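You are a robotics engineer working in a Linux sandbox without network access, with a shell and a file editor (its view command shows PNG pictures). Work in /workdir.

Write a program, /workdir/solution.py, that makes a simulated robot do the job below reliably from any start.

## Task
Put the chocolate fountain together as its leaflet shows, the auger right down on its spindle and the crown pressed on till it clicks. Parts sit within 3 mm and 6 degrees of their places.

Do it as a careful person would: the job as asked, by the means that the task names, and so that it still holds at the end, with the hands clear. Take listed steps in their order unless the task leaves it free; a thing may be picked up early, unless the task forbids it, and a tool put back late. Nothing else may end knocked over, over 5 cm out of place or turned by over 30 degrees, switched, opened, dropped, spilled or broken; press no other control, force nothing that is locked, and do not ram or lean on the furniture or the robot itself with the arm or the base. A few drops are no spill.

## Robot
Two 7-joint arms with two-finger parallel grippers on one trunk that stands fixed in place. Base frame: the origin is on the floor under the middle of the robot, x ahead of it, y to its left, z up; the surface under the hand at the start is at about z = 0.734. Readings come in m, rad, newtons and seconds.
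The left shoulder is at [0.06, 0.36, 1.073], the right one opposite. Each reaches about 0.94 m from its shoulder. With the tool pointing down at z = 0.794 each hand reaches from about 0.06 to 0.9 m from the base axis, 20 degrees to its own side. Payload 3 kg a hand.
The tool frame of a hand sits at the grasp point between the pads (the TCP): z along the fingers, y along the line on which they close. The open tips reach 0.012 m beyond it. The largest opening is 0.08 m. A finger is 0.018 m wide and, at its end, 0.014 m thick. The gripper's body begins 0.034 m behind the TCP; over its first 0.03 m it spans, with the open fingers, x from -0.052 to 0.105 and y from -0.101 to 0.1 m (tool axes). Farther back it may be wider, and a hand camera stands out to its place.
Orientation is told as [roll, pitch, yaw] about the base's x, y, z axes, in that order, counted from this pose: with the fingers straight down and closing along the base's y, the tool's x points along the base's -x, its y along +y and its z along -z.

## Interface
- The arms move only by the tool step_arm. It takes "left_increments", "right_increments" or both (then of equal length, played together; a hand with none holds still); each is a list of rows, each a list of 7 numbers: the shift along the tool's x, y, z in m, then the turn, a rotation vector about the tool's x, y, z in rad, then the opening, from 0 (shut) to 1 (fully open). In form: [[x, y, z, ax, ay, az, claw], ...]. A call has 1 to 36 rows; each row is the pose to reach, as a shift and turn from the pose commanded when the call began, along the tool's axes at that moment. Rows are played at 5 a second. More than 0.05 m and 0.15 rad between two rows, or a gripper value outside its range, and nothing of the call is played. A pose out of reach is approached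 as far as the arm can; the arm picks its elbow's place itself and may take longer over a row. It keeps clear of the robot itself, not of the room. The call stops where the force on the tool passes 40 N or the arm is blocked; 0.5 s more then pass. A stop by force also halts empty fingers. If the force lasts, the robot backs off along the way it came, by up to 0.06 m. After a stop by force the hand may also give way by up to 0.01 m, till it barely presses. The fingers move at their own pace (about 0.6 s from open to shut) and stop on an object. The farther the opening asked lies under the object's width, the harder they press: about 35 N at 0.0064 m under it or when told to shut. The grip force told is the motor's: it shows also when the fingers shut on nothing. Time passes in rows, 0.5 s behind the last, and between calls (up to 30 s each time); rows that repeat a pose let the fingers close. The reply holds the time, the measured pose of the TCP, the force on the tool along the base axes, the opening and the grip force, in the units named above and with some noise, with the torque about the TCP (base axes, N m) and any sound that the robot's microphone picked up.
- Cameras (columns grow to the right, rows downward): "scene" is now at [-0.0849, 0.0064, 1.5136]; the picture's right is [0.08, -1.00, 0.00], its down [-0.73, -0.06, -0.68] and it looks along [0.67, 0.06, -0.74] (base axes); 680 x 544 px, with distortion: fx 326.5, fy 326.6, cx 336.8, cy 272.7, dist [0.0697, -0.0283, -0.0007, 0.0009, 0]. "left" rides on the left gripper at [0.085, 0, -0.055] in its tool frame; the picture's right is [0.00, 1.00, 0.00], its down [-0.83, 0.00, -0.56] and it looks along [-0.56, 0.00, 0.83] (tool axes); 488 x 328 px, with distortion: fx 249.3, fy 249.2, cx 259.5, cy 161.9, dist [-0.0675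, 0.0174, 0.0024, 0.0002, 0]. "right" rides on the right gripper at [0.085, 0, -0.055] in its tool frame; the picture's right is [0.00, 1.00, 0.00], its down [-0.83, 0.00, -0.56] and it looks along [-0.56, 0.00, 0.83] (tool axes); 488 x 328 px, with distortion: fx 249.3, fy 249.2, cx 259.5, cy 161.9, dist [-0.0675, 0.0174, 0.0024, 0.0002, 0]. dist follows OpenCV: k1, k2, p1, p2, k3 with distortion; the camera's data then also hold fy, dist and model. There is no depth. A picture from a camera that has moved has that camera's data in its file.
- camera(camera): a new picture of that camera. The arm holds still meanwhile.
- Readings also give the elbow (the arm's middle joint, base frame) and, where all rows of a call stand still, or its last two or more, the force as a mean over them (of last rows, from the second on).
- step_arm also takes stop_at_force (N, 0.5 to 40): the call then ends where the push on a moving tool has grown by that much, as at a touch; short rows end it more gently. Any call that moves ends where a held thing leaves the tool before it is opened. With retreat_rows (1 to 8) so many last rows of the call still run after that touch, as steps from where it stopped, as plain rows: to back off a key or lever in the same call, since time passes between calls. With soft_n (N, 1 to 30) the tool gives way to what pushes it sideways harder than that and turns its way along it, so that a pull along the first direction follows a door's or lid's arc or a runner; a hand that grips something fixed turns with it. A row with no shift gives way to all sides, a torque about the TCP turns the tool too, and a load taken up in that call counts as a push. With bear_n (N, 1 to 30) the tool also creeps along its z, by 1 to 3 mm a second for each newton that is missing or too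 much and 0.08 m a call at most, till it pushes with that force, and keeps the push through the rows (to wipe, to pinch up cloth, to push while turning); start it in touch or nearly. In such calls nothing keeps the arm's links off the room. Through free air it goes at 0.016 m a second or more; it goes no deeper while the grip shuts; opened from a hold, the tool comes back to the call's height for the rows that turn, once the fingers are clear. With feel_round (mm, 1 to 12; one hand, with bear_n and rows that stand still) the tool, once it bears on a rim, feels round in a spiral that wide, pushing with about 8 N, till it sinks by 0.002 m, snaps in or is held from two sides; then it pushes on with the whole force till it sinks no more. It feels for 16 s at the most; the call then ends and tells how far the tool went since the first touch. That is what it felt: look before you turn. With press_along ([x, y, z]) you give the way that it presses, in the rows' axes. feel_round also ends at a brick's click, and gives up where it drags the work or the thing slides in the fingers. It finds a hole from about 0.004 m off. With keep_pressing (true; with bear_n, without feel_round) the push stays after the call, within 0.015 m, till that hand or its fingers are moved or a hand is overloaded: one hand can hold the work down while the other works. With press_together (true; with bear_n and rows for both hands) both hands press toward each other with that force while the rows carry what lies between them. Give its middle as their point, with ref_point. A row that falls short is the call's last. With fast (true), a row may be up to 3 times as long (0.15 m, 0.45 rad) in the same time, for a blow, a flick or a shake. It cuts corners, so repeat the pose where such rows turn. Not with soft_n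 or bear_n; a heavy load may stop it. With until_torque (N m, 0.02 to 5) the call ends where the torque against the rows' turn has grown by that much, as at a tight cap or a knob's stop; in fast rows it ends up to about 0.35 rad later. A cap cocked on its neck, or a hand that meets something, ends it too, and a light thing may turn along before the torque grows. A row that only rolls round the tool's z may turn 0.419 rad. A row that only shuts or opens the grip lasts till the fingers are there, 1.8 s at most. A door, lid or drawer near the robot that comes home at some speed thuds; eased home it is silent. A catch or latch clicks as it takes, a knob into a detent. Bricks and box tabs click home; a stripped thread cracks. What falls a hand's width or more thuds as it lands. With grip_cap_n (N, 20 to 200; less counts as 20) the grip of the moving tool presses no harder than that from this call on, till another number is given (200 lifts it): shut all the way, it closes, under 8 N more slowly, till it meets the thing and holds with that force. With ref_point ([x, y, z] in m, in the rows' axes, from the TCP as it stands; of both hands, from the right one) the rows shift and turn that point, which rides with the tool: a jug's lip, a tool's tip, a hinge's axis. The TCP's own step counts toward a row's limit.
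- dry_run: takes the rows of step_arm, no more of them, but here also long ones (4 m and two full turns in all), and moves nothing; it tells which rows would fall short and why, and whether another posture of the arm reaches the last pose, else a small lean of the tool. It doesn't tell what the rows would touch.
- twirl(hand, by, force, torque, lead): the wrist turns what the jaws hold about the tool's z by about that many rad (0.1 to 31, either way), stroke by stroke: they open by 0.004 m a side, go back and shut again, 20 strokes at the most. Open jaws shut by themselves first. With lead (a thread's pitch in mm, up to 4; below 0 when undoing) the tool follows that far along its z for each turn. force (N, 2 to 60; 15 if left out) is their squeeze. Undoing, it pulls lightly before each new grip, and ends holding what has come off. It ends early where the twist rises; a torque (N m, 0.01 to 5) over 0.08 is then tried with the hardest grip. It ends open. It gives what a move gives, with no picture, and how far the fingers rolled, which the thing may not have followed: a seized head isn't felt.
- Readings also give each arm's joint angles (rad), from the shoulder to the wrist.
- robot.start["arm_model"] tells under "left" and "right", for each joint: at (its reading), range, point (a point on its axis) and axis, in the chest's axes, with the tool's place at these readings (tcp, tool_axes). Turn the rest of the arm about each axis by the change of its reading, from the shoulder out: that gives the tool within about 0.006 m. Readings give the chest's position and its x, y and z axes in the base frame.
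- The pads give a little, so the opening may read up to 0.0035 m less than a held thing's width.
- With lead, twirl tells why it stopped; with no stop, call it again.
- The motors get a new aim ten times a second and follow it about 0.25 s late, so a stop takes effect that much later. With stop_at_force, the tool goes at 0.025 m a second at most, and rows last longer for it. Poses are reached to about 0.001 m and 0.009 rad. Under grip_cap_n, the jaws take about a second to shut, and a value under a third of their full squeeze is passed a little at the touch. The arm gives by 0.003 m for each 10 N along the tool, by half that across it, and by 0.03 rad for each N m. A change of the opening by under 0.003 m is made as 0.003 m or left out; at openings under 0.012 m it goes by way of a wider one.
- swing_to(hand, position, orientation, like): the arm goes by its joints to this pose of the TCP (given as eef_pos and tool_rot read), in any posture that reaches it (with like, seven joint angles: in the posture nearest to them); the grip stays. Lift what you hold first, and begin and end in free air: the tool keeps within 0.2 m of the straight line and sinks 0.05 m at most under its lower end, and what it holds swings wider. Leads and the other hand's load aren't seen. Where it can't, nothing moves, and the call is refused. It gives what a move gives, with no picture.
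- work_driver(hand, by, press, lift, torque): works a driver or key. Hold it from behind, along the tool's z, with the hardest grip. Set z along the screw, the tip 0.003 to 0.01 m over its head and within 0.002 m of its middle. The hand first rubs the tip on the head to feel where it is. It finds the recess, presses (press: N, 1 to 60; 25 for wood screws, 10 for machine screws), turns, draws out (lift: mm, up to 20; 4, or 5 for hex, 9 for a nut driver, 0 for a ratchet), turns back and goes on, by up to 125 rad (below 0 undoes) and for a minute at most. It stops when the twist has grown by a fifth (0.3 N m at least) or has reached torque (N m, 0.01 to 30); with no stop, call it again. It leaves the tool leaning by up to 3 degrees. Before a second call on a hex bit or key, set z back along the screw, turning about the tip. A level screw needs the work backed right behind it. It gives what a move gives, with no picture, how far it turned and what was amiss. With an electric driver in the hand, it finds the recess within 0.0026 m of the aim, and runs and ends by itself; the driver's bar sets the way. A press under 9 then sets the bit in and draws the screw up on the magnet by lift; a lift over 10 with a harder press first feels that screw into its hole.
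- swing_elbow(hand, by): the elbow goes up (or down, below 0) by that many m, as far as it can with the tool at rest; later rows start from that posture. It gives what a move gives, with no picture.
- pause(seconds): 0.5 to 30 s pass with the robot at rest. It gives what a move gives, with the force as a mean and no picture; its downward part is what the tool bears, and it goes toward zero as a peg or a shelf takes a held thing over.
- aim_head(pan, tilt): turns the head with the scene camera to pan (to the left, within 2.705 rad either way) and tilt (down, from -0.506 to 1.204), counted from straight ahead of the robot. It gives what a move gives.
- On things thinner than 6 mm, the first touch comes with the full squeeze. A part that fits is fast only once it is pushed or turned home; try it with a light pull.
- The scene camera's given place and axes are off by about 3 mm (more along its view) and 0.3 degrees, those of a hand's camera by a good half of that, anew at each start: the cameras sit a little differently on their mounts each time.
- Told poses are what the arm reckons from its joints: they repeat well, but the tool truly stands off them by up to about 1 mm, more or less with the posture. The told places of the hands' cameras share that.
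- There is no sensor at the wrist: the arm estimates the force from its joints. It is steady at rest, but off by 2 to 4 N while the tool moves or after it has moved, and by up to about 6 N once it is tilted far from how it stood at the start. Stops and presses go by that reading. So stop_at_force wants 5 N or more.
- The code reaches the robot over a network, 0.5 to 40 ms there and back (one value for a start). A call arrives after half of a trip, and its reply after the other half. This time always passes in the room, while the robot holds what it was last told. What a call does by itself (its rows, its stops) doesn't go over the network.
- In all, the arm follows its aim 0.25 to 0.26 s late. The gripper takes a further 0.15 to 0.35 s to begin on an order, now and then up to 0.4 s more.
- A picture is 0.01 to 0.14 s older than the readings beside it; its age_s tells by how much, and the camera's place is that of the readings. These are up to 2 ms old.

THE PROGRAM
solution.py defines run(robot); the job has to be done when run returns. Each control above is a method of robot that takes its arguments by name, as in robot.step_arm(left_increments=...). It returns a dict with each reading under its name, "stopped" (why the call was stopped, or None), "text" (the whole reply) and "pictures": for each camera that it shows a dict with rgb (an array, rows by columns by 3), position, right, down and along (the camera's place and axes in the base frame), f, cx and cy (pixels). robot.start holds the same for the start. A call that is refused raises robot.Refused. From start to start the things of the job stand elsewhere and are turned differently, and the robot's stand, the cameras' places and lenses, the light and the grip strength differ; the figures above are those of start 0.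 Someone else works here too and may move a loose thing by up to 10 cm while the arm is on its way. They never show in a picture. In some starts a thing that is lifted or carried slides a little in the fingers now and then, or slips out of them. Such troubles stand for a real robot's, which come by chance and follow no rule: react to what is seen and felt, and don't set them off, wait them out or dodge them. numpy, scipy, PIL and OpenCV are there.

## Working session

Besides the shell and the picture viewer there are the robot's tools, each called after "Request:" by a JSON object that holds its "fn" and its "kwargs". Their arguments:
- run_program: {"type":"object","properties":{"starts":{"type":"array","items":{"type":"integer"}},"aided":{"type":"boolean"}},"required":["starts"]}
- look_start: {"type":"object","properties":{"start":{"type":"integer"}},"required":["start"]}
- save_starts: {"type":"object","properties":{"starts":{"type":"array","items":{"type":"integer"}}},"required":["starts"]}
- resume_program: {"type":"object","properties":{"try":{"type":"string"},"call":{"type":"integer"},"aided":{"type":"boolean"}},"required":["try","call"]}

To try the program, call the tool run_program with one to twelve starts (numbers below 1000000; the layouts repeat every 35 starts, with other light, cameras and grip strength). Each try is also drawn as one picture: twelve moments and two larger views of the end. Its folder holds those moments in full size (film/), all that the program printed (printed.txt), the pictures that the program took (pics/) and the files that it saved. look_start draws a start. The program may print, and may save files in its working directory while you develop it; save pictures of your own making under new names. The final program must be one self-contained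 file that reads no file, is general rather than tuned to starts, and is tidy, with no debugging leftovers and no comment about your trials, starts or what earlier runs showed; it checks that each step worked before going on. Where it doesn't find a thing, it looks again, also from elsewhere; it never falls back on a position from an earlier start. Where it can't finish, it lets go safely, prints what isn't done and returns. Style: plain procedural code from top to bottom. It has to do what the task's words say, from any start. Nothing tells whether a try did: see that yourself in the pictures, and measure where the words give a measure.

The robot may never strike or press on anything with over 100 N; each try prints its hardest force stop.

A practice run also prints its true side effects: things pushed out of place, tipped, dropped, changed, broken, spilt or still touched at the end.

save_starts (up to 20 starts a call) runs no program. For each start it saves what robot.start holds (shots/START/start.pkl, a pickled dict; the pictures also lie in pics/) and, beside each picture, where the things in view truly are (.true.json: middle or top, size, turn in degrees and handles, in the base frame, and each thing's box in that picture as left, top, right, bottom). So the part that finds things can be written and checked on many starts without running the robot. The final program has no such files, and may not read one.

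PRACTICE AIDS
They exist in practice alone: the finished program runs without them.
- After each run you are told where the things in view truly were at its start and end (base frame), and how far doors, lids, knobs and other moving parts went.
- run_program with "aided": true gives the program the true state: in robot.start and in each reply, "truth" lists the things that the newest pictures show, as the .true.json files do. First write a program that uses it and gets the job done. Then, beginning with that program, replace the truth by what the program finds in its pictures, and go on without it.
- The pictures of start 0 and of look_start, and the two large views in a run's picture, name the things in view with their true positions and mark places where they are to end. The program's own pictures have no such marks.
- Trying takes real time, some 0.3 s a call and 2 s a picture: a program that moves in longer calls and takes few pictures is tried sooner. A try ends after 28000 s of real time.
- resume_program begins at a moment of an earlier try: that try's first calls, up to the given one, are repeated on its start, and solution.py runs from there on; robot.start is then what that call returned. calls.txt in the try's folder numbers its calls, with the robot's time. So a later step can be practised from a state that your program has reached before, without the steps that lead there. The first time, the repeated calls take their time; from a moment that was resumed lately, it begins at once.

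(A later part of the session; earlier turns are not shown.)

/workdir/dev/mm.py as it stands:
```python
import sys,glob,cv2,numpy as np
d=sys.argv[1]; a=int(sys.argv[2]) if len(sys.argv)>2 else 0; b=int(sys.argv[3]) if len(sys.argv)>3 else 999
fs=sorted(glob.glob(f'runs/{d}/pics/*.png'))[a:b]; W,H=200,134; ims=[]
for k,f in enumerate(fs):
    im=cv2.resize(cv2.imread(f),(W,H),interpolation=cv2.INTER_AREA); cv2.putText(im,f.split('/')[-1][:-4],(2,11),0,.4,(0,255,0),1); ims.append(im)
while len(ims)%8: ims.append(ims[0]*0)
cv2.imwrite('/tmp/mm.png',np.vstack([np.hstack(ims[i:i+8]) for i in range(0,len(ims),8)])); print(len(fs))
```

```bash
cd /workdir && cat src/a_head.py src/b_move.py | cut -c1-110 | sed -n 1,420p
```

```text
"""Puts the chocolate fountain together: column, auger, large tier, small tier, crown.

Every part is a body of revolution. Its pose is a pair (foot, axis): the middle of its
underside and the unit vector up its axis, in the base frame. Poses come from matching the
parts' outlines to the edges in the pictures. The dict `w` holds all that is known so far.
"""
import cv2
import numpy as np
from scipy.spatial import ConvexHull
from scipy.spatial.transform import Rotation

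MM = 0.001
UP = np.array([0.0, 0.0, 1.0])
HANDS = ("left", "right")
ORDER = ("column", "auger", "large tier", "small tier", "crown")
TALL = ("column", "auger")
TIERS = ("large tier", "small tier")

# Each thing's profile (radius, height; mm), with how clearly the rim at that corner shows.
PROFILES = {
    "base": [(61.7, 0, 1), (63, 8, 0), (59, 50, 0), (56, 62, 0), (86, 96, 1), (84, 98.2, 1),
             (56, 66, 1.5), (27, 66, 0.5), (26.5, 78, 0), (23.8, 79, 1), (23, 66, 0),
             (4.5, 66, 0.5), (4.5, 75.5, 0.5), (0, 75.5, 0)],
    "stand": [(32, 0, 1), (32, 7.6, 1), (18, 8, 0), (18, 45, 0.5), (12.8, 45, 0.5),
              (12.8, 8, 0), (0, 8, 0)],
    "column": [(22, 0, 1), (22, 55, 1), (19, 55, 1), (19, 100, 1), (16, 100, 1), (16, 139, 0),
               (15.3, 140, 1), (13.2, 140, 3), (13.2, 0, 1), (22, 0, 0)],
    "auger": [(0, 0, 0), (11.5, 0, 2), (11.5, 20, 0), (11.9, 22, 0), (11.7, 115, 0), (4, 115, 0),
              (4, 145, 0), (7, 146, 1), (7, 168.5, 0), (6.3, 169.8, 1), (0, 170, 0)],
    "large tier": [(61.6, 0, 1), (56, 8, 0), (48, 14, 0), (37, 19, 0), (23.6, 23.5, 0),
                   (23.6, 38, 1), (19.6, 38, 1), (19.6, 22.7, 1), (60, 0, 0)],
    "small tier": [(45.5, 0, 1), (42, 6, 0), (36, 12, 0), (29, 16, 0), (20.6, 19.5, 0),
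                   (20.6, 34, 1), (16.6, 34, 1), (16.6, 18.7, 1), (44, 0, 0)],
    "crown": [(20.1, 0, 1), (20.1, 12.5, 0), (28.1, 20.8, 1), (26, 22, 1), (13.6, 12.1, 1.5),
              (16, 12, 0), (16, 2.5, 0), (17.2, 0, 0.7), (20.1, 0, 0)],
    "column's neck": [(16, 125, 0), (15.8, 139.3, 1), (13.2, 140, 0.3), (13.2, 125, 0)],
}

# The heights (mm) of the column's steps, whose rims show only from its narrow end.
COLUMN_STEPS = (55, 100)

# Upright cylinders (radius, bottom, top; mm) that enclose each thing.
BULK = {
    "base": [(68, 0, 70), (87, 70, 99)],
    "stand": [(32, 0, 9), (18, 0, 45)],
    "column": [(22, 0, 55), (19, 55, 100), (16, 100, 140)],
    "auger": [(12, 0, 125), (7, 125, 170)],
    "large tier": [(62, 0, 10), (50, 10, 18), (38, 18, 22), (24, 22, 38)],
    "small tier": [(46, 0, 10), (36, 10, 17), (21, 17, 34)],
    "crown": [(28, 0, 22)],
}

# How each part goes on. seat: height (mm) of its foot over the table when it is home; entry,
# hover, over: the same where it meets the narrow fit, is lined up, and is brought in; leans:
# the hand's leans (degrees), best first. With the camera on top it can go down beside the tower.
FITS = {
    "column": dict(seat=66, entry=79, hover=92, over=122, leans=(0, -15, 15, -28)),
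    "auger": dict(seat=66, entry=206, hover=218, over=230, leans=(0, -15, 15, -28)),
    "large tier": dict(seat=99, entry=144, hover=222, over=256, leans=(-50,)),
    "small tier": dict(seat=148, entry=188, hover=226, over=256, leans=(-45, -50, -38)),
    "crown": dict(seat=194, entry=206, hover=244, over=256, leans=(0, -15, 15, -28)),
}

# How high (mm) a tall part's foot goes straight up before the part is carried sideways.
FIRST_LIFTS = {"column": 40, "auger": 230}

# Where a part can be held: height and width (mm), the way that leaning pads have to shift so
# that their corners clear a dome or cone, and how far off the axis they are (mm). A part is
# put on with the first of its grips.
GRIPS = {
    "column": [(118, 32, 0, 0), (42, 44, 0, 0), (70, 38, 0, 0), (88, 38, 0, 0), (12, 44, 0, 0),
               (130, 32, 0, 0)],
    "auger": [(156, 14, 0, 0), (70, 22, 0, 0), (40, 22, 0, 0), (100, 22, 0, 0), (12, 22, 0, 0)],
    "large tier": [(32.5, 47, 1, 0)],
    "small tier": [(28.5, 41, 1, 0)],
    "crown": [(21, 56, 0, 0), (5, 40, -1, 0)],
}

# A tier that lies upside down is pinched at its sloping rim, which tips it by RIM_SLOPE. Set
# on its edge at TOPPLING_TILT, it comes down the right way up.
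RIM_GRIPS = {"large tier": [(0, 5, 0, 56), (0, 5, 0, -56)],
             "small tier": [(0, 5, 0, 40), (0, 5, 0, -40)]}
RIM_LEANS = (125, 135, -140)
RIM_SLOPE, TOPPLING_TILT = np.radians([38, 56])

STAND_FLOOR = 8 * MM
BOWL_FLOOR = (56 * MM, 66 * MM)
BOWL_RADIUS = 87 * MM

# The tilts at which a fallen part rests on the table, and the most that the hand can lean
# from the part's axis when it holds it (degrees).
FALLEN_TILTS = {"column": (90, 180), "auger": (90,), "large tier": (137, 180),
                "small tier": (128, 180), "crown": (69, 180)}
MOST_LEAN = {"column": 90, "auger": 90, "large tier": 85, "small tier": 85, "crown": 160}

# How far the hand can lean either way when it is low over the table (degrees).
LOW_LEANS = (-52, 36)

# The leans with which a lying tall part can be held anywhere along it, best first.
ACROSS_LEANS = [side * lean for lean in (90, 75, 105, 60, 120, 45, 135) for side in (-1, 1)]

# The leans with which a part is pushed or drawn over the table.
SHIFT_LEANS = (5, 20, 35, -20, -35, -50)

# How far a lying tall part may be dragged along its axis, best first.
DRAGS = [side * length * MM for length in range(30, 180, 20) for side in (-1, 1)]

# Where a part is tried next when it catches on a rim (mm; across and along the jaws).
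NUDGES = [(0, 0), (-1.2, 0), (1.2, 0), (0, 1.2), (0, -1.2), (-2.4, 0), (2.4, 0)]

# The hand in its tool frame (mm): boxes (x0, x1, half width, z0, z1) for palm, housing,
# the block on its back and the camera's stalk, and the corners (x, z) of the camera.
HAND_BOXES = [(-18, 18, 103, -95, -34), (-32, 32, 45, -105, -70), (-53, -30, 18, -79, -41),
              (25, 80, 8, -95, -68)]
CAMERA_CORNERS = [(72, -60), (93, -46), (109, -68), (90, -83)]
# A finger: corners (x, y, z) of its black pad's outline, and its pieces' corners (y, z),
# with y counted outward from the gripping face.
PAD_EDGES = [(9, 0.5, 9.54), (9, 9.6, 9.54), (9, 9.6, -4.53), (-9.53, 9.1, -5), (-9.53, 0.5, -5)]
FINGER_PIECES = [[(-1, 10), (15, 10), (15, -6), (-1, -6)],
                 [(8, -5), (16, -3), (29, -22), (29, -36), (14, -36)],
                 [(-6, -27), (29, -27), (29, -40), (-6, -40)]]
CAMERA_PLACE = np.array([0.085, 0.0, -0.055])
CLEAR_SIGHT = np.array([-0.41, 0.0, 0.912])
ZOOM = 2
PAD = 4 * MM
FULL_GAP = 0.08
POINTING_DOWN = np.diag([-1.0, 1.0, -1.0])
REST_JOINTS = np.array([0.0, 0.1, 0.0, 2.0, 0.0, 1.0, 0.0])
PARK = {"left": np.array([0.33, 0.50, 1.15]), "right": np.array([0.33, -0.41, 1.15])}
TABLE_GUESS = 0.73
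TRAVEL_HEIGHT = 0.35
CARRY_GAP = 0.025
LOWEST_GRIP = 0.019
PUSH, PUSH_GAP = 0.06, 0.026
WORK_AREA = np.array([0.65, 0.05, 0.0])
ATTEMPTS = 18

# The least match of an outline that is worth another look, that will do when nothing better
# shows, that counts as seeing the thing from afar and from close by, and that leaves no doubt.
SEEN_FAINTLY, SEEN_AGAIN, SEEN_FAR, SEEN_CLOSE, SEEN_SURELY = 0.18, 0.22, 0.26, 0.31, 0.38

# The leaflet's card: width, length of its slope, lean from the vertical, depth of its prop.
CARD_WIDTH, CARD_SLOPE, CARD_LEAN, CARD_DEPTH = 0.42, 0.303, np.radians(30), 0.193


# ---------------------------------------------------------------- geometry

def unit(v):
    return v / np.maximum(np.linalg.norm(v, axis=-1, keepdims=True), 1e-12)


def turn(vector):
    return Rotation.from_rotvec(vector).as_matrix()


def tilt_of(axis):
    return np.arccos(np.clip(axis[2], -1, 1))


def axis_frame(axis):
    """A rotation whose z is the axis and whose y is level."""
    return Rotation.from_euler("yz", [tilt_of(axis), np.arctan2(axis[1], axis[0])]).as_matrix()


def tool_frame(yaw, lean):
    """The tool pointing down, leaned about the line on which it closes, then yawed."""
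    return Rotation.from_euler("yz", np.stack([-lean, yaw], -1)).as_matrix() @ POINTING_DOWN


def yaws_and_leans(leans):
    """Every pairing of the leans (degrees) with yaws all round, as two arrays in rad."""
    return np.radians(np.meshgrid(np.arange(0, 360, 15), leans)).reshape(2, -1)


def righting(axis):
    """The shortest rotation that stands the axis upright."""
    return turn(unit(np.cross(axis, UP)) * tilt_of(axis))


def is_upright(pose):
    return pose[1][2] > 0.995


def all_axes(tilts, spacing):
    """Unit vectors at these tilts, about `spacing` degrees apart all round."""
    angles = [(tilt, yaw) for tilt in tilts for yaw in np.linspace(
        0, 360, int(360 * np.sin(np.radians(tilt)) / spacing) + 1, endpoint=False)]
    return Rotation.from_euler("yz", angles, degrees=True).apply(UP)


def half_height(name):
    return BULK[name][-1][2] * MM / 2


def along_polygon(corners, spacing):
    corners = np.array(corners, float)
    sides = zip(corners, np.roll(corners, -1, 0))
    return np.vstack([np.linspace(a, b, int(np.linalg.norm(b - a) / spacing) + 1, endpoint=False)
                      for a, b in sides])


def surface_points(name, axis):
    """Points on a part's surface, counted from its foot."""
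    r, z = along_polygon(np.array(PROFILES[name])[:, :2], 15).T[..., None]
    angles = np.linspace(0, 2 * np.pi, 16, endpoint=False)
    points = np.dstack([r * np.cos(angles), r * np.sin(angles), z + 0 * angles])
    return points.reshape(-1, 3) @ axis_frame(axis).T * MM


# ---------------------------------------------------------------- moving the arms

def other_hand(hand):
    return "right" if hand == "left" else "left"


def note(w, reply):
    w["reading"] = reply
    w["heard"] += str(reply.get("heard", ""))
    if "left the tool" in str(reply["stopped"]):
        w["held gap"] = np.inf
    return reply


def tool_pose(w, hand):
    reading = w["reading"]
    rotation = Rotation.from_euler("xyz", reading[hand + "_tool_rot"]).as_matrix()
    return np.array(reading[hand + "_eef_pos"]), rotation @ POINTING_DOWN


def is_at(w, hand, position, frame):
    here, now = tool_pose(w, hand)
    return np.linalg.norm(here - position) < 6 * MM and np.linalg.norm(now - frame) < 0.06


def play(robot, w, hand, shifts, spins=None, **options):
    """Plays rows of shifts and turns given in base axes. False if they were stopped or refused."""
    frame = tool_pose(w, hand)[1]
    spins = np.zeros_like(shifts) if spins is None else spins
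    rows = np.column_stack([shifts @ frame, spins @ frame, [w["opening"][hand]] * len(shifts)])
    try:
        reply = robot.step_arm(**{hand + "_increments": rows.tolist()}, **options)
    except robot.Refused:
        return False
    return not note(w, reply)["stopped"]


def follow(robot, w, hand, shifts, spins, step=0.03):
    """Goes through waypoints given from the present pose, starting and ending gently."""
    here, now = tool_pose(w, hand)
    way = np.vstack([np.zeros(6), np.hstack([shifts, spins])])
    legs = np.linalg.norm(np.diff(way, axis=0).reshape(-1, 2, 3), axis=2) / [step, 0.09]
    marks = np.concatenate([[0], np.cumsum(legs.max(1) + 1e-6)])
    count = int(min(np.ceil(marks[-1]) + 1, 36))
    pace = np.minimum(np.minimum(np.arange(count), np.arange(count)[::-1]) + 1, 2.5)
    rows = np.column_stack([np.interp(np.cumsum(pace) / pace.sum() * marks[-1], marks, column)
                            for column in way.T])
    done = play(robot, w, hand, rows[:, :3], rows[:, 3:])
    return done and is_at(w, hand, here + shifts[-1], turn(spins[-1]) @ now)


def move_to(robot, w, hand, position, frame=None, step=0.03):
    """A straight move. True if the tool got there."""
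    here, now = tool_pose(w, hand)
    spin = np.zeros(3) if frame is None else Rotation.from_matrix(frame @ now.T).as_rotvec()
    return follow(robot, w, hand, (position - here)[None], spin[None], step)


def feel_along(robot, w, hand, shift, step=2 * MM, force=6):
    """A slow straight move that ends at a touch. True if nothing was touched."""
    count = int(np.clip(np.ceil(np.linalg.norm(shift) / step), 1, 36))
    return play(robot, w, hand, np.linspace(shift / count, shift, count), stop_at_force=force)


def set_gap(robot, w, hand, gap):
    w["opening"][hand] = float(min(gap / FULL_GAP, 1.0))
    play(robot, w, hand, np.zeros((1, 3)))


def swing(robot, w, hand, position, frame, joints):
    """Takes an empty hand through free air to a pose, in the posture given, by short legs."""
    here, start = tool_pose(w, hand)[0], np.array(w["reading"][hand + "_joint angles"])
    shares = np.linspace(0, 1, int(np.abs(joints - start).max() / 1.3) + 2)[1:]
    postures = start + np.outer(shares, joints - start)
    _, _, places, frames = arm_frames(w, hand, postures)
    places[:, 2] = np.maximum(places[:, 2], min(here[2], position[2]) + 0.03)
    places[-1], frames[-1] = position, frame
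    angles = Rotation.from_matrix(frames @ POINTING_DOWN).as_euler("xyz")
    legs = zip(places.tolist(), frames, angles.tolist(), postures.tolist())
    for place, leg_frame, orientation, posture in legs:
        try:
            note(w, robot.swing_to(hand=hand, position=place, orientation=orientation,
                                   like=posture))
        except robot.Refused:
            move_to(robot, w, hand, np.array(place), leg_frame)
        if w["reading"]["stopped"]:
            return False
    return is_at(w, hand, position, frame)


def at_height(position, z):
    return np.array([position[0], position[1], z])


def rise(robot, w, hand):
    """Lifts the hand over all things, drawing it in if the arm is too short. True if it is up."""
    height = w["table"] + TRAVEL_HEIGHT
    for inward in (0, 0.1):
        here = tool_pose(w, hand)[0]
        if here[2] < height - 0.01:
            move_to(robot, w, hand, at_height(here + inward * (shoulder(w, hand) - here), height))
            if w["reading"]["stopped"]:
                break
    return tool_pose(w, hand)[0][2] > height - 0.03


def park(robot, w, hand):
    if np.linalg.norm(tool_pose(w, hand)[0] - PARK[hand]) < 0.02:
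        return True
    joints = solve_arm(w, hand, PARK[hand][None], POINTING_DOWN[None])[0][0]
    return rise(robot, w, hand) and swing(robot, w, hand, PARK[hand], POINTING_DOWN, joints)


# ---------------------------------------------------------------- choosing how to take a part

def arm_frames(w, hand, joints):
    """Points and axes of the joints, and the tool's pose, for many postures at once."""
    model = w["arms"][hand]
    rotation = np.tile(np.eye(3), (len(joints), 1, 1))
    offset = np.tile(w["chest"], (len(joints), 1))
    points, axes = [], []
    for j in range(7):
        points.append(rotation @ model["point"][j] + offset)
        axes.append(unit(rotation @ model["axis"][j]))
        swivel = turn(axes[j] * (joints[:, j:j + 1] - model["at"][j]))
        rotation = swivel @ rotation
        offset = np.einsum("nij,nj->ni", swivel, offset - points[j]) + points[j]
    return (np.stack(points, 1), np.stack(axes, 1), rotation @ model["tcp"] + offset,
            rotation @ np.transpose(model["tool_axes"]))


def shoulder(w, hand):
    return w["chest"] + w["arms"][hand]["point"][0]


def first_guess(w, hand, positions, frames):
    """The rest posture, with shoulder and wrist turned toward each pose."""
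    model = w["arms"][hand]
    joints = np.tile(REST_JOINTS, (len(positions), 1))
    outward = positions - shoulder(w, hand)
    joints[:, 0] = np.arctan2(outward[:, 1], outward[:, 0]) * np.sign(model["axis"][0][2])
    _, axes, _, now = arm_frames(w, hand, joints)
    gap = np.swapaxes(now, 1, 2) @ frames
    twist = np.arctan2(gap[:, 1, 0] - gap[:, 0, 1], gap[:, 0, 0] + gap[:, 1, 1])
    middle = np.mean(model["range"][6])
    twist = twist * np.sign(axes[0, 6] @ now[0, :, 2])
    joints[:, 6] = (twist - middle + np.pi) % (2 * np.pi) - np.pi + middle
    return joints


def solve_arm(w, hand, positions, frames, joints=None, rounds=40):
    """Elbow-up postures for many tool poses, and how awkward each is (inf: out of reach)."""
    low, high = np.transpose(w["arms"][hand]["range"])
    low = np.where(np.arange(7) == 3, 0.5, low)
    if joints is None:
        joints = first_guess(w, hand, positions, frames)
    for k in range(rounds):
        points, axes, tcp, now = arm_frames(w, hand, joints)
        spin = Rotation.from_matrix(frames @ np.swapaxes(now, 1, 2)).as_rotvec()
        error = np.hstack([positions - tcp, 0.3 * spin])
        rates = np.concatenate([np.cross(axes, tcp[:, None] - points), 0.3 * axes], 2)
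        inverse = rates @ np.linalg.inv(np.swapaxes(rates, 1, 2) @ rates + 2e-4 * np.eye(6))
        relax = -joints * [0, 0, 0.3, 0, 0.05, 0, 0] * (k < rounds - 4)
        rest = error - np.einsum("nji,nj->ni", rates, relax)
        step = relax + np.einsum("nji,ni->nj", inverse, rest)
        step /= np.maximum(1, np.abs(step).max(1, keepdims=True) / 0.25)
        joints = np.clip(joints + step, low, high)
    room = np.minimum(joints - low, high - joints)
    awkward = (np.maximum(0, 0.4 - room) ** 2).sum(1) * 8 + 0.3 * (joints[:, [2, 4]] ** 2).sum(1)
    to_other_hand = np.linalg.norm((points[:, 4] - PARK[other_hand(hand)])[:, :2], axis=1)
    awkward += 40 * np.maximum(0, 0.28 - to_other_hand)
    reached = (np.linalg.norm(error, axis=1) < 2 * MM) & (room.min(1) > 0.06)
    return joints, np.where(reached, awkward, np.inf)


def hand_points(gap, spacing):
    """Points on the hand's surface in the tool frame."""
    points = []
    outlines = [([(x0, z0), (x1, z0), (x1, z1), (x0, z1)], half)
                for x0, x1, half, z0, z1 in HAND_BOXES]
    for corners, half in outlines + [(CAMERA_CORNERS, 14)]:
        for y in np.linspace(-half, half, 2 * int(half / 30) + 3):
            points += [(x, y, z) for x, z in along_polygon(corners, spacing)]
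    for out, z in ((0, 13), (14, 13), (14, -5), (26, -22)):
        points += [(x, side * (gap / MM / 2 + out), z) for x in (-9, 9) for side in (-1, 1)]
    return np.array(points) * MM


def lowest_reach(w, frames):
    """How low the tool can go, so turned, before the hand comes too close to the table."""
    return w["table"] + 4 * MM - (frames[..., 2, :] @ hand_points(0, 20).T).min(-1)


def distance_to(name, pose, points):
    """How far the points are from a thing (below 0: inside it)."""
    foot, axis = pose
    height = (points - foot) @ axis
    radius = np.linalg.norm(points - foot - height[..., None] * axis, axis=-1)
    nearest = np.inf
    for size, bottom, top in np.array(BULK[name]) * MM:
        beside, beyond = radius - size, np.maximum(bottom - height, height - top)
        outside = np.hypot(np.maximum(beside, 0), np.maximum(beyond, 0))
        nearest = np.minimum(nearest, outside + np.minimum(np.maximum(beside, beyond), 0))
    if name == "base":
        over_floor = height - BOWL_FLOOR[1]
        over_wall = 0.65 * over_floor - 0.76 * (radius - BOWL_FLOOR[0])
        nearest = np.maximum(nearest, np.minimum(over_floor, over_wall))
    return nearest


def distance_to_leaflet(w, points):
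```

```bash
cd /workdir && cat src/a_head.py src/b_move.py | cut -c1-110 | sed -n 421,780p
```

```text
    """How far the points are from the leaflet, and from the wall that it stands before."""
    if w["leaflet"] is None:
        return np.full(points.shape[:-1], np.inf)
    foot, back = w["leaflet"]
    relative = points - at_height(foot, w["table"])
    depth, height = relative @ back, relative[..., 2]
    card = np.max([height * np.sin(CARD_LEAN) - depth * np.cos(CARD_LEAN),
                   np.abs(relative @ np.cross(back, UP)) - CARD_WIDTH / 2,
                   height - CARD_SLOPE * np.cos(CARD_LEAN)], 0)
    return np.minimum(card, CARD_DEPTH - depth)


def crowding(w, hand, joints, gap, ignore):
    """A cost for how close hand and forearm come to things (inf: they would touch)."""
    points, axes, tcp, frames = arm_frames(w, hand, joints)
    wrist, hinge = points[:, 4], axes[:, 5]
    forearm = axes[:, 4] * np.sign(np.sum(axes[:, 4] * (points[:, 3] - wrist), 1))[:, None]
    balls = [tcp - back * frames[:, :, 2] for back in (0.14, 0.18, 0.22)]
    balls += [wrist + along * forearm + side * hinge for along, side in
              ((0, 0), (0, 0.07), (0, -0.07), (0.08, 0.05), (0.08, -0.05), (0.17, 0), (0.26, 0))]
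    skin = tcp[:, None] + hand_points(gap, 20) @ np.swapaxes(frames, 1, 2)
    body = np.concatenate([np.stack(balls, 1), skin], 1)
    size = np.where(np.arange(body.shape[1]) < len(balls), 0.065, 0.0)
    nearest = distance_to_leaflet(w, body) - 8 * MM
    for name, pose in w["things"].items():
        if name not in ignore:
            nearest = np.minimum(nearest, distance_to(name, pose, body))
    nearest = (nearest - size).min(1)
    over_table = (body[..., 2] - size).min(1) - w["table"]
    cost = (np.maximum(0, 0.025 - nearest) / 0.02) ** 2
    return np.where((nearest > 3 * MM) & (over_table > 2.5 * MM), cost, np.inf)


def grip_height(grip, lean):
    """Height of the pads' middle on the part."""
    corner = 9 * (np.abs(np.cos(lean)) + np.abs(np.sin(lean)) - 1)
    return (grip[0] + grip[2] * corner) * MM


def open_gap(grip):
    return min(FULL_GAP, (grip[1] + 26) * MM)


def rate_descents(w, hand, low, frames, top, gap, ignore):
    """Costs of going straight down from height `top` to the poses, and the upper postures."""
    joints, cost = solve_arm(w, hand, low, frames)
    fine = np.flatnonzero(np.isfinite(cost))
    if len(fine):
        cost[fine] += crowding(w, hand, joints[fine], gap, ignore)
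        for share in (0.1, 0.25, 0.5, 1.0):
            higher = low[fine] + np.outer(share * (top - low[fine, 2]), UP)
            joints[fine], awkward = solve_arm(w, hand, higher, frames[fine], joints[fine], 12)
            crowded = crowding(w, hand, joints[fine], gap, ignore)
            cost[fine] = np.maximum(cost[fine], awkward + crowded)
    for posture in w["failed postures"]:
        cost += 2 * (np.abs(joints - posture).max(1) < 0.6)
    return joints, cost


def carry_is_possible(w, hand, joints, start, start_frames, end, end_frames):
    """Whether the arm can follow each straight move from start to end."""
    spin = Rotation.from_matrix(end_frames @ np.swapaxes(start_frames, 1, 2)).as_rotvec()
    fine = np.ones(len(joints), bool)
    for share in np.linspace(0.1, 1, 10):
        joints, cost = solve_arm(w, hand, start + share * (end - start),
                                 turn(share * spin) @ start_frames, joints, 8)
        fine &= np.isfinite(cost)
    return fine


def grip_pose(w, pose, grip, yaw, lean):
    """The tool's pose on a part, with yaw and lean counted as if the part stood upright."""
    foot, axis = pose
    frame = axis_frame(axis) @ tool_frame(yaw, lean)
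    position = foot + np.multiply.outer(grip_height(grip, lean), axis)
    position += frame @ [0, grip[3] * MM, -PAD]
    position[..., 2] += np.clip(w["table"] + LOWEST_GRIP - position[..., 2], 0, 8 * MM)
    return position, frame


def as_gripped(grip, foot, axis):
    """What becomes of a part's pose in the tool frame when the pads shut on it."""
    axis, jaws = unit(axis * [1, 0, 1]), np.array([0, 1, 0])
    cos, sin = np.cos(np.sign(grip[3]) * RIM_SLOPE), np.sign(grip[3]) * np.sin(RIM_SLOPE)
    return foot * [1, 0, 1] + grip[3] * MM * (sin * axis - cos * jaws), cos * axis + sin * jaws


def on_tower(w, foot):
    return np.linalg.norm((foot - w["things"]["base"][0])[:2]) < 0.012


def in_the_way_anyhow(w, name, foot):
    """What the hand is meant to come close to when it holds the part at this place."""
    return [name] + [part for part in ORDER if part in w["things"]
                     and on_tower(w, foot) and on_tower(w, w["things"][part][0])]


def ways_to_topple(w, name, spot, grip, yaws, leans):
    """Tool poses that set a tier, pinched at its rim, on its edge beside the spot."""
    foot, axis = as_gripped(grip, PAD * UP, UP @ tool_frame(yaws, leans))
    level = unit(np.cross(axis, UP))
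    tilted = Rotation.from_euler("yz", [(TOPPLING_TILT, yaw) for yaw in yaws]).as_matrix()
    frames = tilted @ np.stack([np.cross(level, axis), level, axis], 1)
    downhill, radius = tilted[:, :, 0], BULK[name][0][0] * MM
    places = spot + radius * (unit(downhill * [1, 1, 0]) - downhill)
    places -= np.einsum("nij,nj->ni", frames, foot)
    places[:, 2] = np.maximum(places[:, 2], lowest_reach(w, frames))
    return places, frames


def ways_to_put(w, name, goal, grip, yaws, leans):
    """Tool poses that set the part down as near to the goal as the hand can lean over the
    table, and the tilts that the part is left with."""
    if name in TALL:
        return *grip_pose(w, goal, grip, yaws, leans), 0 * leans
    if grip[3]:
        return *ways_to_topple(w, name, goal[0], grip, yaws, leans), 0 * leans
    possible = np.clip(leans, *np.radians(LOW_LEANS))
    frames, tilts = tool_frame(yaws, possible), np.abs(leans - possible)
    r, z = np.array(PROFILES[name])[:, :2].T[..., None] * MM
    heights = (r * np.sin(tilts) + (grip_height(grip, leans) - z) * np.cos(tilts)).max(0)
    return goal[0] + np.outer(heights, UP) - PAD * frames[:, :, 2], frames, tilts


def plan_grip(w, name, goal, grip, leans):
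    """The best hand, lean and yaws to take the part and bring it to the pose `goal`."""
    pose, gap = w["things"][name], open_gap(grip)
    yaws, leans = yaws_and_leans(leans)
    takes, take_frames = grip_pose(w, pose, grip, yaws, leans)
    puts, frames, tilts = ways_to_put(w, name, goal, grip, yaws, leans)
    unwanted = 2.5 * np.abs(np.abs(leans) - abs(leans[0])) + 5 * tilts
    unwanted[(tilts > 0) & (tilts > min(tilt_of(pose[1]) - 0.5, 1.8))] = np.inf
    travel = w["table"] + TRAVEL_HEIGHT
    top = max(travel, w["table"] + (FITS[name]["over"] + grip[0] + 10) * MM)
    best = None
    for hand in HANDS:
        take_joints, take_cost = rate_descents(w, hand, takes, take_frames, travel, gap,
                                               in_the_way_anyhow(w, name, pose[0]))
        if np.isinf(take_cost + unwanted).all():
            continue
        put_joints, put_cost = rate_descents(w, hand, puts, frames, top, gap,
                                             in_the_way_anyhow(w, name, goal[0]))
        cost = (take_cost + unwanted)[:, None] + put_cost
        cost += 0.1 * np.abs(take_joints[:, None] - put_joints).sum(2)
        cost[leans[:, None] != leans] = np.inf
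        i, j = np.unravel_index(np.argsort(cost, axis=None)[:40], cost.shape)
        fine = np.isfinite(cost[i, j]) & carry_is_possible(
            w, hand, take_joints[i], takes[i] * [1, 1, 0] + travel * UP, take_frames[i],
            puts[j] * [1, 1, 0] + top * UP, frames[j])
        i, j = i[np.argmax(fine)], j[np.argmax(fine)]
        if fine.any() and (best is None or cost[i, j] < best["cost"]):
            best = dict(cost=cost[i, j], hand=hand, joints=take_joints[i], put=frames[j],
                        hold=(grip, yaws[i], leans[i]),
                        place=at_height(puts[j] + PAD * frames[j][:, 2], w["table"]))
    return best


def seat_of(w, name):
    return w["things"]["base"][0] + FITS[name]["seat"] * MM * UP


def plan_fitting(w, name):
    """A plan to put the part on the fountain, if it stands upright where a hand can take it."""
    if not is_upright(w["things"][name]):
        return None
    return plan_grip(w, name, (seat_of(w, name), UP), GRIPS[name][0], FITS[name]["leans"])


def imagined(w, poses):
    return dict(w, things={**w["things"], **poses})


def when_due(w, name):
    """The scene as it will be when the parts before this one are on."""
    return imagined(w, {part: (seat_of(w, part), UP) for part in ORDER[:ORDER.index(name)]})


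def room_round(w, name, points):
    """How far the points are from everything but the named thing."""
    return np.min([distance_to(other, pose, points) for other, pose in w["things"].items()
                   if other != name] + [distance_to_leaflet(w, points)], 0)


def clearance(w, name, pose):
    return room_round(w, name, pose[0] + surface_points(name, pose[1])).min()


def free_spots(w, name, count=6, spacing=0.08):
    """Spots for the part; first those that are roomy, near, and far from the table's edge."""
    spots = w["table spots"]
    borders = ConvexHull(spots[:, :2], qhull_options="QJ").equations
    inside = -(spots[:, :2] @ borders[:, :2].T + borders[:, 2]).max(1)
    room = np.minimum(room_round(w, name, spots), room_round(w, name, spots + 0.08 * UP))
    reach = np.min([np.linalg.norm(spots - shoulder(w, hand), axis=1) for hand in HANDS], 0)
    merit = np.minimum(room, 0.11) - 0.6 * np.maximum(reach - 0.8, 0) - 0.03 * reach
    merit += 0.7 * np.minimum(inside, 0.07)
    merit[room < (BULK[name][0][0] + 12) * MM] = -np.inf
    chosen = []
    while len(chosen) < count and np.isfinite(merit.max()):
        chosen.append(at_height(spots[merit.argmax()], w["table"]))
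        merit[np.linalg.norm(spots - chosen[-1], axis=1) < spacing] = -np.inf
    return chosen


def can_take(w, name, grip, leans):
    """Whether either hand can get its fingers round the part at this grip."""
    pose, top, gap = w["things"][name], w["table"] + TRAVEL_HEIGHT, open_gap(grip)
    takes, frames = grip_pose(w, pose, grip, *yaws_and_leans(leans))
    ignore = in_the_way_anyhow(w, name, pose[0])
    return any(np.isfinite(rate_descents(w, hand, takes, frames, top, gap, ignore)[1]).any()
               for hand in HANDS)


def plan_standing_up(w, name):
    """A plan to stand the part on a free spot from which it can be put on when it is due."""
    leans = sorted((lean for lean in range(-160, 161, 10) if abs(lean) <= MOST_LEAN[name]), key=abs)
    grips = GRIPS[name][:1] if name in TALL else GRIPS[name]
    if name in TIERS and w["things"][name][1][2] < -0.9:
        grips, leans = RIM_GRIPS[name], RIM_LEANS
    grips = [grip for grip in grips if can_take(w, name, grip, leans)]
    for spot in free_spots(w, name):
        for grip in grips:
            plan = plan_grip(w, name, (spot, UP), grip, leans)
            if plan and plan_fitting(imagined(when_due(w, name), {name: (spot, UP)}), name):
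                return plan
    return None


def ways_to_lie(w, name, spots):
    """Free poses of a tall part that lies on one of the spots; first those with room at its top."""
    half = half_height(name)
    poses = [(spot - half * axis + BULK[name][0][0] * MM * UP, axis)
             for spot in spots for axis in all_axes([90], 35)]
    poses = [pose for pose in poses if clearance(w, name, pose) > 0.012]
    poses.sort(key=lambda pose: -min(room_round(w, name, pose[0] + 2 * half * pose[1]), 0.1))
    return poses[:30]


def grips_across(w, name):
    """The grips at which a hand can take a lying tall part, the one at its top last."""
    return [grip for grip in GRIPS[name][1:] + GRIPS[name][:1]
            if can_take(w, name, grip, ACROSS_LEANS)]


def plan_laying_free(w, name):
    """A plan to lay a fallen tall part, held anywhere, where its top can be got at."""
    grips = grips_across(w, name)
    spots = free_spots(w, name) + free_spots(w, name, 48, 0.04)
    for first in range(0, len(spots), 6):
        for goal in ways_to_lie(w, name, spots[first:first + 6]):
            plan = next(filter(None, (plan_grip(w, name, goal, grip, ACROSS_LEANS)
                                      for grip in grips[:2])), None)
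            if plan and plan_standing_up(imagined(w, {name: goal}), name):
                return plan
    return None


def room_after(w, name, shifts):
    """The room round the part after each of these shifts (-inf: blocked, or off the table)."""
    foot, axis = w["things"][name]
    skins = foot + surface_points(name, axis) + shifts.reshape(-1, 1, 3)
    aside = np.linalg.norm((w["table spots"] - skins.mean(1)[:, None])[..., :2], axis=2).min(1)
    room = np.minimum(room_round(w, name, skins + 0.06 * UP), 0.11).mean(1)
    return np.where((aside < 0.03) & (room_round(w, name, skins).min(1) > -3 * MM), room, -np.inf)


def ways_to_shift(w, name, frames):
    """Level paths of the tool that shift a part on the table, with the gap and the part's shift.

    Shut fingers push it on their way there; open ones shut on the crown and draw it back.
    """
    foot, axis = w["things"][name]
    middle, skin = foot + half_height(name) * axis, foot + surface_points(name, axis)
    low, ways = w["table"] + LOWEST_GRIP + MM, []
    if middle[2] > w["table"] + 0.04 or axis[2] < -0.9 and name != "crown":
        return ways
    for face in unit(np.outer([1, -1], axis * [1, 1, 0])) if name in TALL else all_axes([90], 45):
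        start = at_height(middle + (((skin - middle) @ face).min() - PUSH_GAP) * face, low)
        for way in turn(np.outer([0, 0.7, -0.7] if name in TALL else [0], UP)) @ face:
            ways.append((start, start + (PUSH + PUSH_GAP / 2) * way, 0, PUSH * way))
    if name == "crown":
        ends = at_height(middle, max(middle[2], low - PAD)) - 2 * PAD * frames[:, :, 2]
        for back in np.multiply.outer([-PUSH, -PUSH / 2], unit(frames[:, :, 2] * [1, 1, 0])):
            ways.append((ends + back, ends, FULL_GAP, back))
    return ways


def best_shift(w, name, frames, ways):
    """The best hand, tool pose and path among these to shift a part on the table."""
    each, top = np.ones((len(frames), 1)), w["table"] + TRAVEL_HEIGHT
    best = None
    for start, end, gap, shift in ways:
        starts, ends, room = each * start, each * end, room_after(w, name, shift)
        for hand in HANDS if np.isfinite(room).any() else ():
            joints, cost = rate_descents(w, hand, starts, frames, top, gap, [])
            cost -= 200 * room
            for places in ((starts + ends) / 2, ends):
                postures, awkward = solve_arm(w, hand, places, frames)
                cost += (awkward + crowding(w, hand, postures, gap, [name])) / 2
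            k = cost.argmin()
            if np.isfinite(cost[k]) and (best is None or cost[k] < best["cost"]):
                best = dict(cost=cost[k], hand=hand, joints=joints[k], frame=frames[k], gap=gap,
                            ends=(starts[k], ends[k]))
    return best


def plan_shift(w, name):
    frames = tool_frame(*yaws_and_leans(SHIFT_LEANS))
    return best_shift(w, name, frames, ways_to_shift(w, name, frames))


def plan_drag(w, name):
    """A plan to drag a lying tall part lengthwise, under shut fingertips, till it can be taken.

    The hand leans as little as it can, or the part would roll out from under it.
    """
    foot, axis = w["things"][name]
    if name not in TALL or abs(axis[2]) > 0.1 or foot[2] > w["table"] + 0.04:
        return None
    tops = [foot + height * MM * axis + (width / 2 + 21) * MM * UP
            for height, width, *_ in GRIPS[name][1:]]
    for shift in np.outer(DRAGS, axis * [1, 1, 0]):
        after = imagined(w, {name: (foot + 0.85 * shift, axis)})
        if np.isfinite(room_after(w, name, shift)) and grips_across(after, name):
            for leans in ([0], [6, -6], [12, -12]):
                plan = best_shift(w, name, tool_frame(*yaws_and_leans(leans)),
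                                  [(top, top + shift, 0, shift) for top in tops])
                if plan:
                    return plan
    return None


def carry(robot, w, hand, name, goal, frame):
    """Carries the part till the tool is at `goal`, no higher than what is in the way needs."""
    (here, now), held = tool_pose(w, hand), w["held"]
    shares = np.linspace(0, 1, 25)[:, None]
    spins = shares * Rotation.from_matrix(frame @ now.T).as_rotvec()
    frames = turn(spins) @ now
    line = here + shares * (goal - here)
    skin = (held[0] + surface_points(name, held[1])) @ np.swapaxes(frames, 1, 2)
    last = line[-1].copy()
    line[:, 2] = np.maximum(here[2], w["table"] + CARRY_GAP - skin[..., 2].min(1))
    joints = solve_arm(w, hand, line, frames)[0]
    for _ in range(40):
        joints, awkward = solve_arm(w, hand, line, frames, joints, 6)
        blocked = np.isinf(awkward) | (crowding(w, hand, joints, w["open gap"], [name]) > 0.4)
        blocked |= room_round(w, name, line[:, None] + skin).min(1) < 18 * MM
        line[blocked & (line[:, 2] < max(last[2], w["table"] + TRAVEL_HEIGHT)), 2] += 8 * MM
    line[:, 2] = np.maximum.accumulate(np.concatenate([line[:, 2], [0, 0]]))[2:]
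    start_and_end = [0, *range(len(line)), -1]
    line = np.vstack([here, line, last])
    return follow(robot, w, hand, line - here, spins[start_and_end], 0.02)
```

```bash
cd /workdir && cat src/d_look.py; head -56 runs/054_start146/calls.txt | awk '{printf "%s:%s:%s ", $1,$2,$4}'; python3 dev/mm.py 054_start146; ls runs/054_start146 runs/054_start146/pics | head -70
```

```text
# ---------------------------------------------------------------- looking for things

def look(robot, w, camera):
    """A new view. The first few of each hand, while it is wide open, calibrate its camera."""
    view = make_view(robot.camera(camera=camera)["pictures"][camera])
    if camera in HANDS:
        gap = w["reading"][camera + "_finger_gap"]
        view["tool"] = tool_pose(w, camera)
        if gap > FULL_GAP - 0.3 * MM and len(w["pad views"][camera]) < 3:
            w["pad views"][camera].append(in_tool_frame(view))
            w["mount"][camera] = mount_error(w["pad views"][camera])
        view["eye"] = view["eye"] + view["tool"][1] @ w["mount"][camera]
        mask_fingers(view, gap)
    return view


def make_room_for(robot, w, hand):
    return park(robot, w, other_hand(hand)) and rise(robot, w, hand)


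def look_down_at(robot, w, target, distance, earlier):
    """A hand's view of a place from above, from elsewhere than the earlier ones; in a list."""
    yaws, leans = np.meshgrid(np.radians(np.arange(0, 360, 20)), np.radians([-20, -10, 0, 10, 20]))
    frames = tool_frame(yaws.ravel(), leans.ravel())
    sight = frames @ CLEAR_SIGHT
    places = target - distance * sight - frames @ CAMERA_PLACE
    places[:, 2] = np.maximum(places[:, 2], w["table"] + TRAVEL_HEIGHT)
    cost = 4 * sight[:, 2]
    for view in earlier:
        apart = np.linalg.norm(places + frames @ CAMERA_PLACE - view["eye"], axis=1)
        cost = cost + 10 * np.maximum(0, 0.2 - apart)
    choices = []
    for hand in HANDS:
        joints, awkward = solve_arm(w, hand, places, frames)
        effort = 0.1 * np.abs(joints - w["reading"][hand + "_joint angles"]).sum(1)
        total = cost + awkward + effort + crowding(w, hand, joints, FULL_GAP, [])
        choices.append((total.min(), hand, total.argmin(), joints[total.argmin()]))
    total, hand, best, joints = min(choices)
    if np.isfinite(total) and make_room_for(robot, w, hand):
        if swing(robot, w, hand, places[best], frames[best], joints):
            return [look(robot, w, hand)]
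    return []


def anchored(w, view):
    """The view, shifted so that it has the base where the other views have it."""
    base = w["things"]["base"]
    seen, match = fit([view], "base", base, w["things"], (8, 8, 0), least=0.4)
    return dict(view, eye=view["eye"] + (base[0] - seen[0]) * (match > SEEN_FAR))


def find_base(robot, w):
    """Looks for the base with the head, turning it aside if need be. Gives the view."""
    pan, tilt = w["reading"]["head pan, tilt"]
    for aside in (0, 0.3, -0.3, 0.7, -0.7):
        if aside:
            note(w, robot.aim_head(pan=pan + aside, tilt=tilt))
        view = look(robot, w, "scene")
        pose, match = search(w, [view], "base", [UP], WORK_AREA, 0.45, 4 * MM)
        if match > SEEN_FAR:
            w["things"]["base"] = pose
            return view
    return None


def goes_on(name):
    return "base" if name == "column" else "column"


def fit_on_tower(w, views, name):
    """The best match for the part anywhere between its seat and the rim that it may catch on."""
    foot, seat = w["things"][goes_on(name)][0], FITS[name]["seat"]
    heights = np.arange(seat, min(FITS[name]["entry"], seat + 45) + 4, 6)
    return best_of(fit(views, name, (at_height(foot, w["table"] + height * MM), UP), w["things"],
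                       (2, 2, 4), count=96) for height in heights)


def find(w, views, name, middle, radius):
    """Matches for a part, best first: standing, in its stand, on the tower, or fallen somewhere.

    It has to match better among the tower's many rims, and in one of the many fallen poses.
    """
    found = [search(w, views, name, [UP], middle, radius)]
    if name == "auger":
        stand, match = search(w, views, "stand", [UP], middle, radius)
        if match > SEEN_CLOSE:
            w["things"]["stand"] = stand
        foot = w["things"].get("stand", stand)[0] + STAND_FLOOR * UP
        found.append(fit(views, name, (foot, UP), w["things"], (3, 3, 0), least=0.6))
    if name == ORDER[len(w["done"])]:
        pose, match = fit_on_tower(w, views, name)
        found.append((pose, match - 0.08))
    if best_of(found)[1] < SEEN_SURELY:
        pose, match = search(w, views, name, all_axes(FALLEN_TILTS[name], 6), middle, radius)
        found.append((pose, match - 0.03))
    if best_of(found)[1] < SEEN_SURELY:
        pose, match = search(w, views, name, all_axes(range(0, 181, 15), 15), middle, radius,
                             4 * MM, fountain_heights(w))
        found.append((pose, match - 0.06))
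    return sorted(found, key=lambda pose_and_match: -pose_and_match[1])


def look_again(robot, w, target, distance, views):
    """The views so far and one more of the place."""
    return views + [stress_colours(w, anchored(w, view))
                    for view in look_down_at(robot, w, target, distance, views)]


def follow_base(w, views):
    """Notes where the base stands, with all that is on it, in case it has been moved."""
    before = w["things"]["base"][0]
    pose, match = search(dict(w, things={}), views, "base", [UP], before, 0.12)
    if match > SEEN_CLOSE and np.linalg.norm(pose[0] - before) > 4 * MM:
        for name in ["base"] + w["done"]:
            w["things"][name] = (w["things"][name][0] + pose[0] - before, UP)


def check_closely(robot, w, views, name, pose):
    """The pose and match of a likely find, with a closer view from elsewhere.

    It has to show in the last view alone, and counts less where a hand has missed it before.
    A lying column gets one more view, since any straight edge resembles its side.
    """
    place = pose[0] + half_height(name) * pose[1]
    views = look_again(robot, w, place, 0.35, views)
    pose, match = find(w, views, name, place, 0.03)[0]
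    if name == "column" and not is_upright(pose) and SEEN_AGAIN < match < SEEN_SURELY:
        views = look_again(robot, w, place, 0.35, views)
    alone = fit(views[-1:], name, pose, w["things"], (3, 3, 0), least=0.25)[1]
    misses = sum(sought == name and np.linalg.norm(spot - place) < 0.12
                 for sought, spot in w["not there"])
    return pose, min(match, 1.6 * alone) - 0.05 * misses


def locate(robot, w, name):
    """Looks for a part where it was last, then round the base. True if the part was found."""
    base = w["things"]["base"][0]
    last = at_height(w["things"].pop(name, (base, UP))[0], w["table"])
    side = np.cross(UP, w["leaflet"][1])
    checked = [(None, SEEN_AGAIN)]
    for middle in [last] + [base + aside * side for aside in (0.2, -0.2, 0, 0.42, -0.42)]:
        views = look_again(robot, w, middle, 0.45, look_again(robot, w, middle, 0.45, []))
        if not views:
            continue
        follow_base(w, views)
        for pose, match in find(w, views, name, middle, 0.3)[:2]:
            if match > SEEN_FAINTLY and best_of(checked)[1] < SEEN_FAR:
                checked.append(check_closely(robot, w, views, name, pose))
        if best_of(checked)[1] > SEEN_FAR:
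            break
    if best_of(checked)[0]:
        w["things"][name] = best_of(checked)[0]
    return name in w["things"]


def survey(robot, w):
    """Finds the base, the table's height, the leaflet and the parts. False without a base."""
    for hand in HANDS:
        park(robot, w, hand)
    scene = find_base(robot, w)
    if scene is None:
        return False
    base = w["things"]["base"]
    w["leaflet"] = find_leaflet(w, scene)
    views = [scene]
    for aside in (0.19, 0, -0.19):
        views += look_down_at(robot, w, base[0] + aside * np.cross(UP, w["leaflet"][1]), 0.5, views)
    base = best_of(search(dict(w, table=table), views[-3:], "base", [UP], base[0], 0.03, 2 * MM)
                   for table in TABLE_GUESS + np.arange(-24, 25, 4) * MM)[0]
    base = w["things"]["base"] = fit(views[-3:], "base", base, {}, (2, 2, 5))[0]
    w["table"] = base[0][2]
    views = [anchored(w, view) for view in views]
    w["leaflet"] = find_leaflet(w, views[0])
    for name in ("large tier", "small tier", "column", "stand", "crown"):
        pose, match = search(w, views, name, [UP], base[0], 0.42)
        if match > SEEN_FAR:
            w["things"][name] = pose
            if name == "stand":
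                w["things"]["auger"] = (pose[0] + STAND_FLOOR * UP, UP)
    w["table spots"] = find_table_spots(w, views)
    for name in ORDER:
        if name not in w["things"]:
            locate(robot, w, name)
    return True
1:1.8:swing_to 2:3.1:step_arm 3:5.2:swing_to 4:5.2:camera 5:10.0:swing_to 6:12.1:swing_to 7:12.1:camera 8:13.5:swing_to 9:13.5:camera 10:15.5:swing_to 11:15.5:camera 12:27.8:swing_to 13:29.9:swing_to 14:31.9:swing_to 15:33.9:swing_to 16:35.8:step_arm 17:35.8:camera 18:37.4:step_arm 19:40.3:step_arm 20:40.3:camera 21:41.4:step_arm 22:42.1:step_arm 23:43.9:step_arm 24:45.2:step_arm 25:50.0:step_arm 26:50.0:camera 27:51.5:step_arm 28:51.5:camera 29:52.6:step_arm 30:53.5:step_arm 31:55.0:step_arm 32:55.7:step_arm 33:57.3:step_arm 34:57.3:camera 35:58.6:step_arm 36:60.1:step_arm 37:61.2:step_arm 38:61.2:camera 39:63.4:step_arm 40:65.5:swing_to 41:67.2:step_arm 42:67.2:camera 43:68.7:step_arm 44:71.6:step_arm 45:71.6:camera 46:72.6:step_arm 47:73.3:step_arm 48:74.4:step_arm 49:77.9:step_arm 50:80.8:step_arm 51:80.8:camera 52:82.4:step_arm 53:82.4:camera 54:83.4:step_arm 55:84.3:step_arm 56:85.8:step_arm 29
runs/054_start146:
calls.txt
film
film.png
pics
printed.txt
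solution.py

runs/054_start146/pics:
000_left.json
000_left.png
000_right.json
000_right.png
000_scene.json
000_scene.png
005_scene.json
005_scene.png
009_left.json
009_left.png
011_left.json
011_left.png
013_left.json
013_left.png
021_left.json
021_left.png
025_left.json
025_left.png
032_left.json
032_left.png
034_left.json
034_left.png
041_left.json
041_left.png
046_left.json
046_left.png
051_left.json
051_left.png
054_left.json
054_left.png
062_left.json
062_left.png
064_left.json
064_left.png
078_left.json
078_left.png
083_left.json
083_left.png
087_left.json
087_left.png
100_left.json
100_left.png
104_left.json
104_left.png
106_left.json
106_left.png
112_left.json
112_left.png
117_left.json
117_left.png
121_left.json
121_left.png
127_left.json
127_left.png
131_left.json
131_left.png
135_left.json
135_left.png
```

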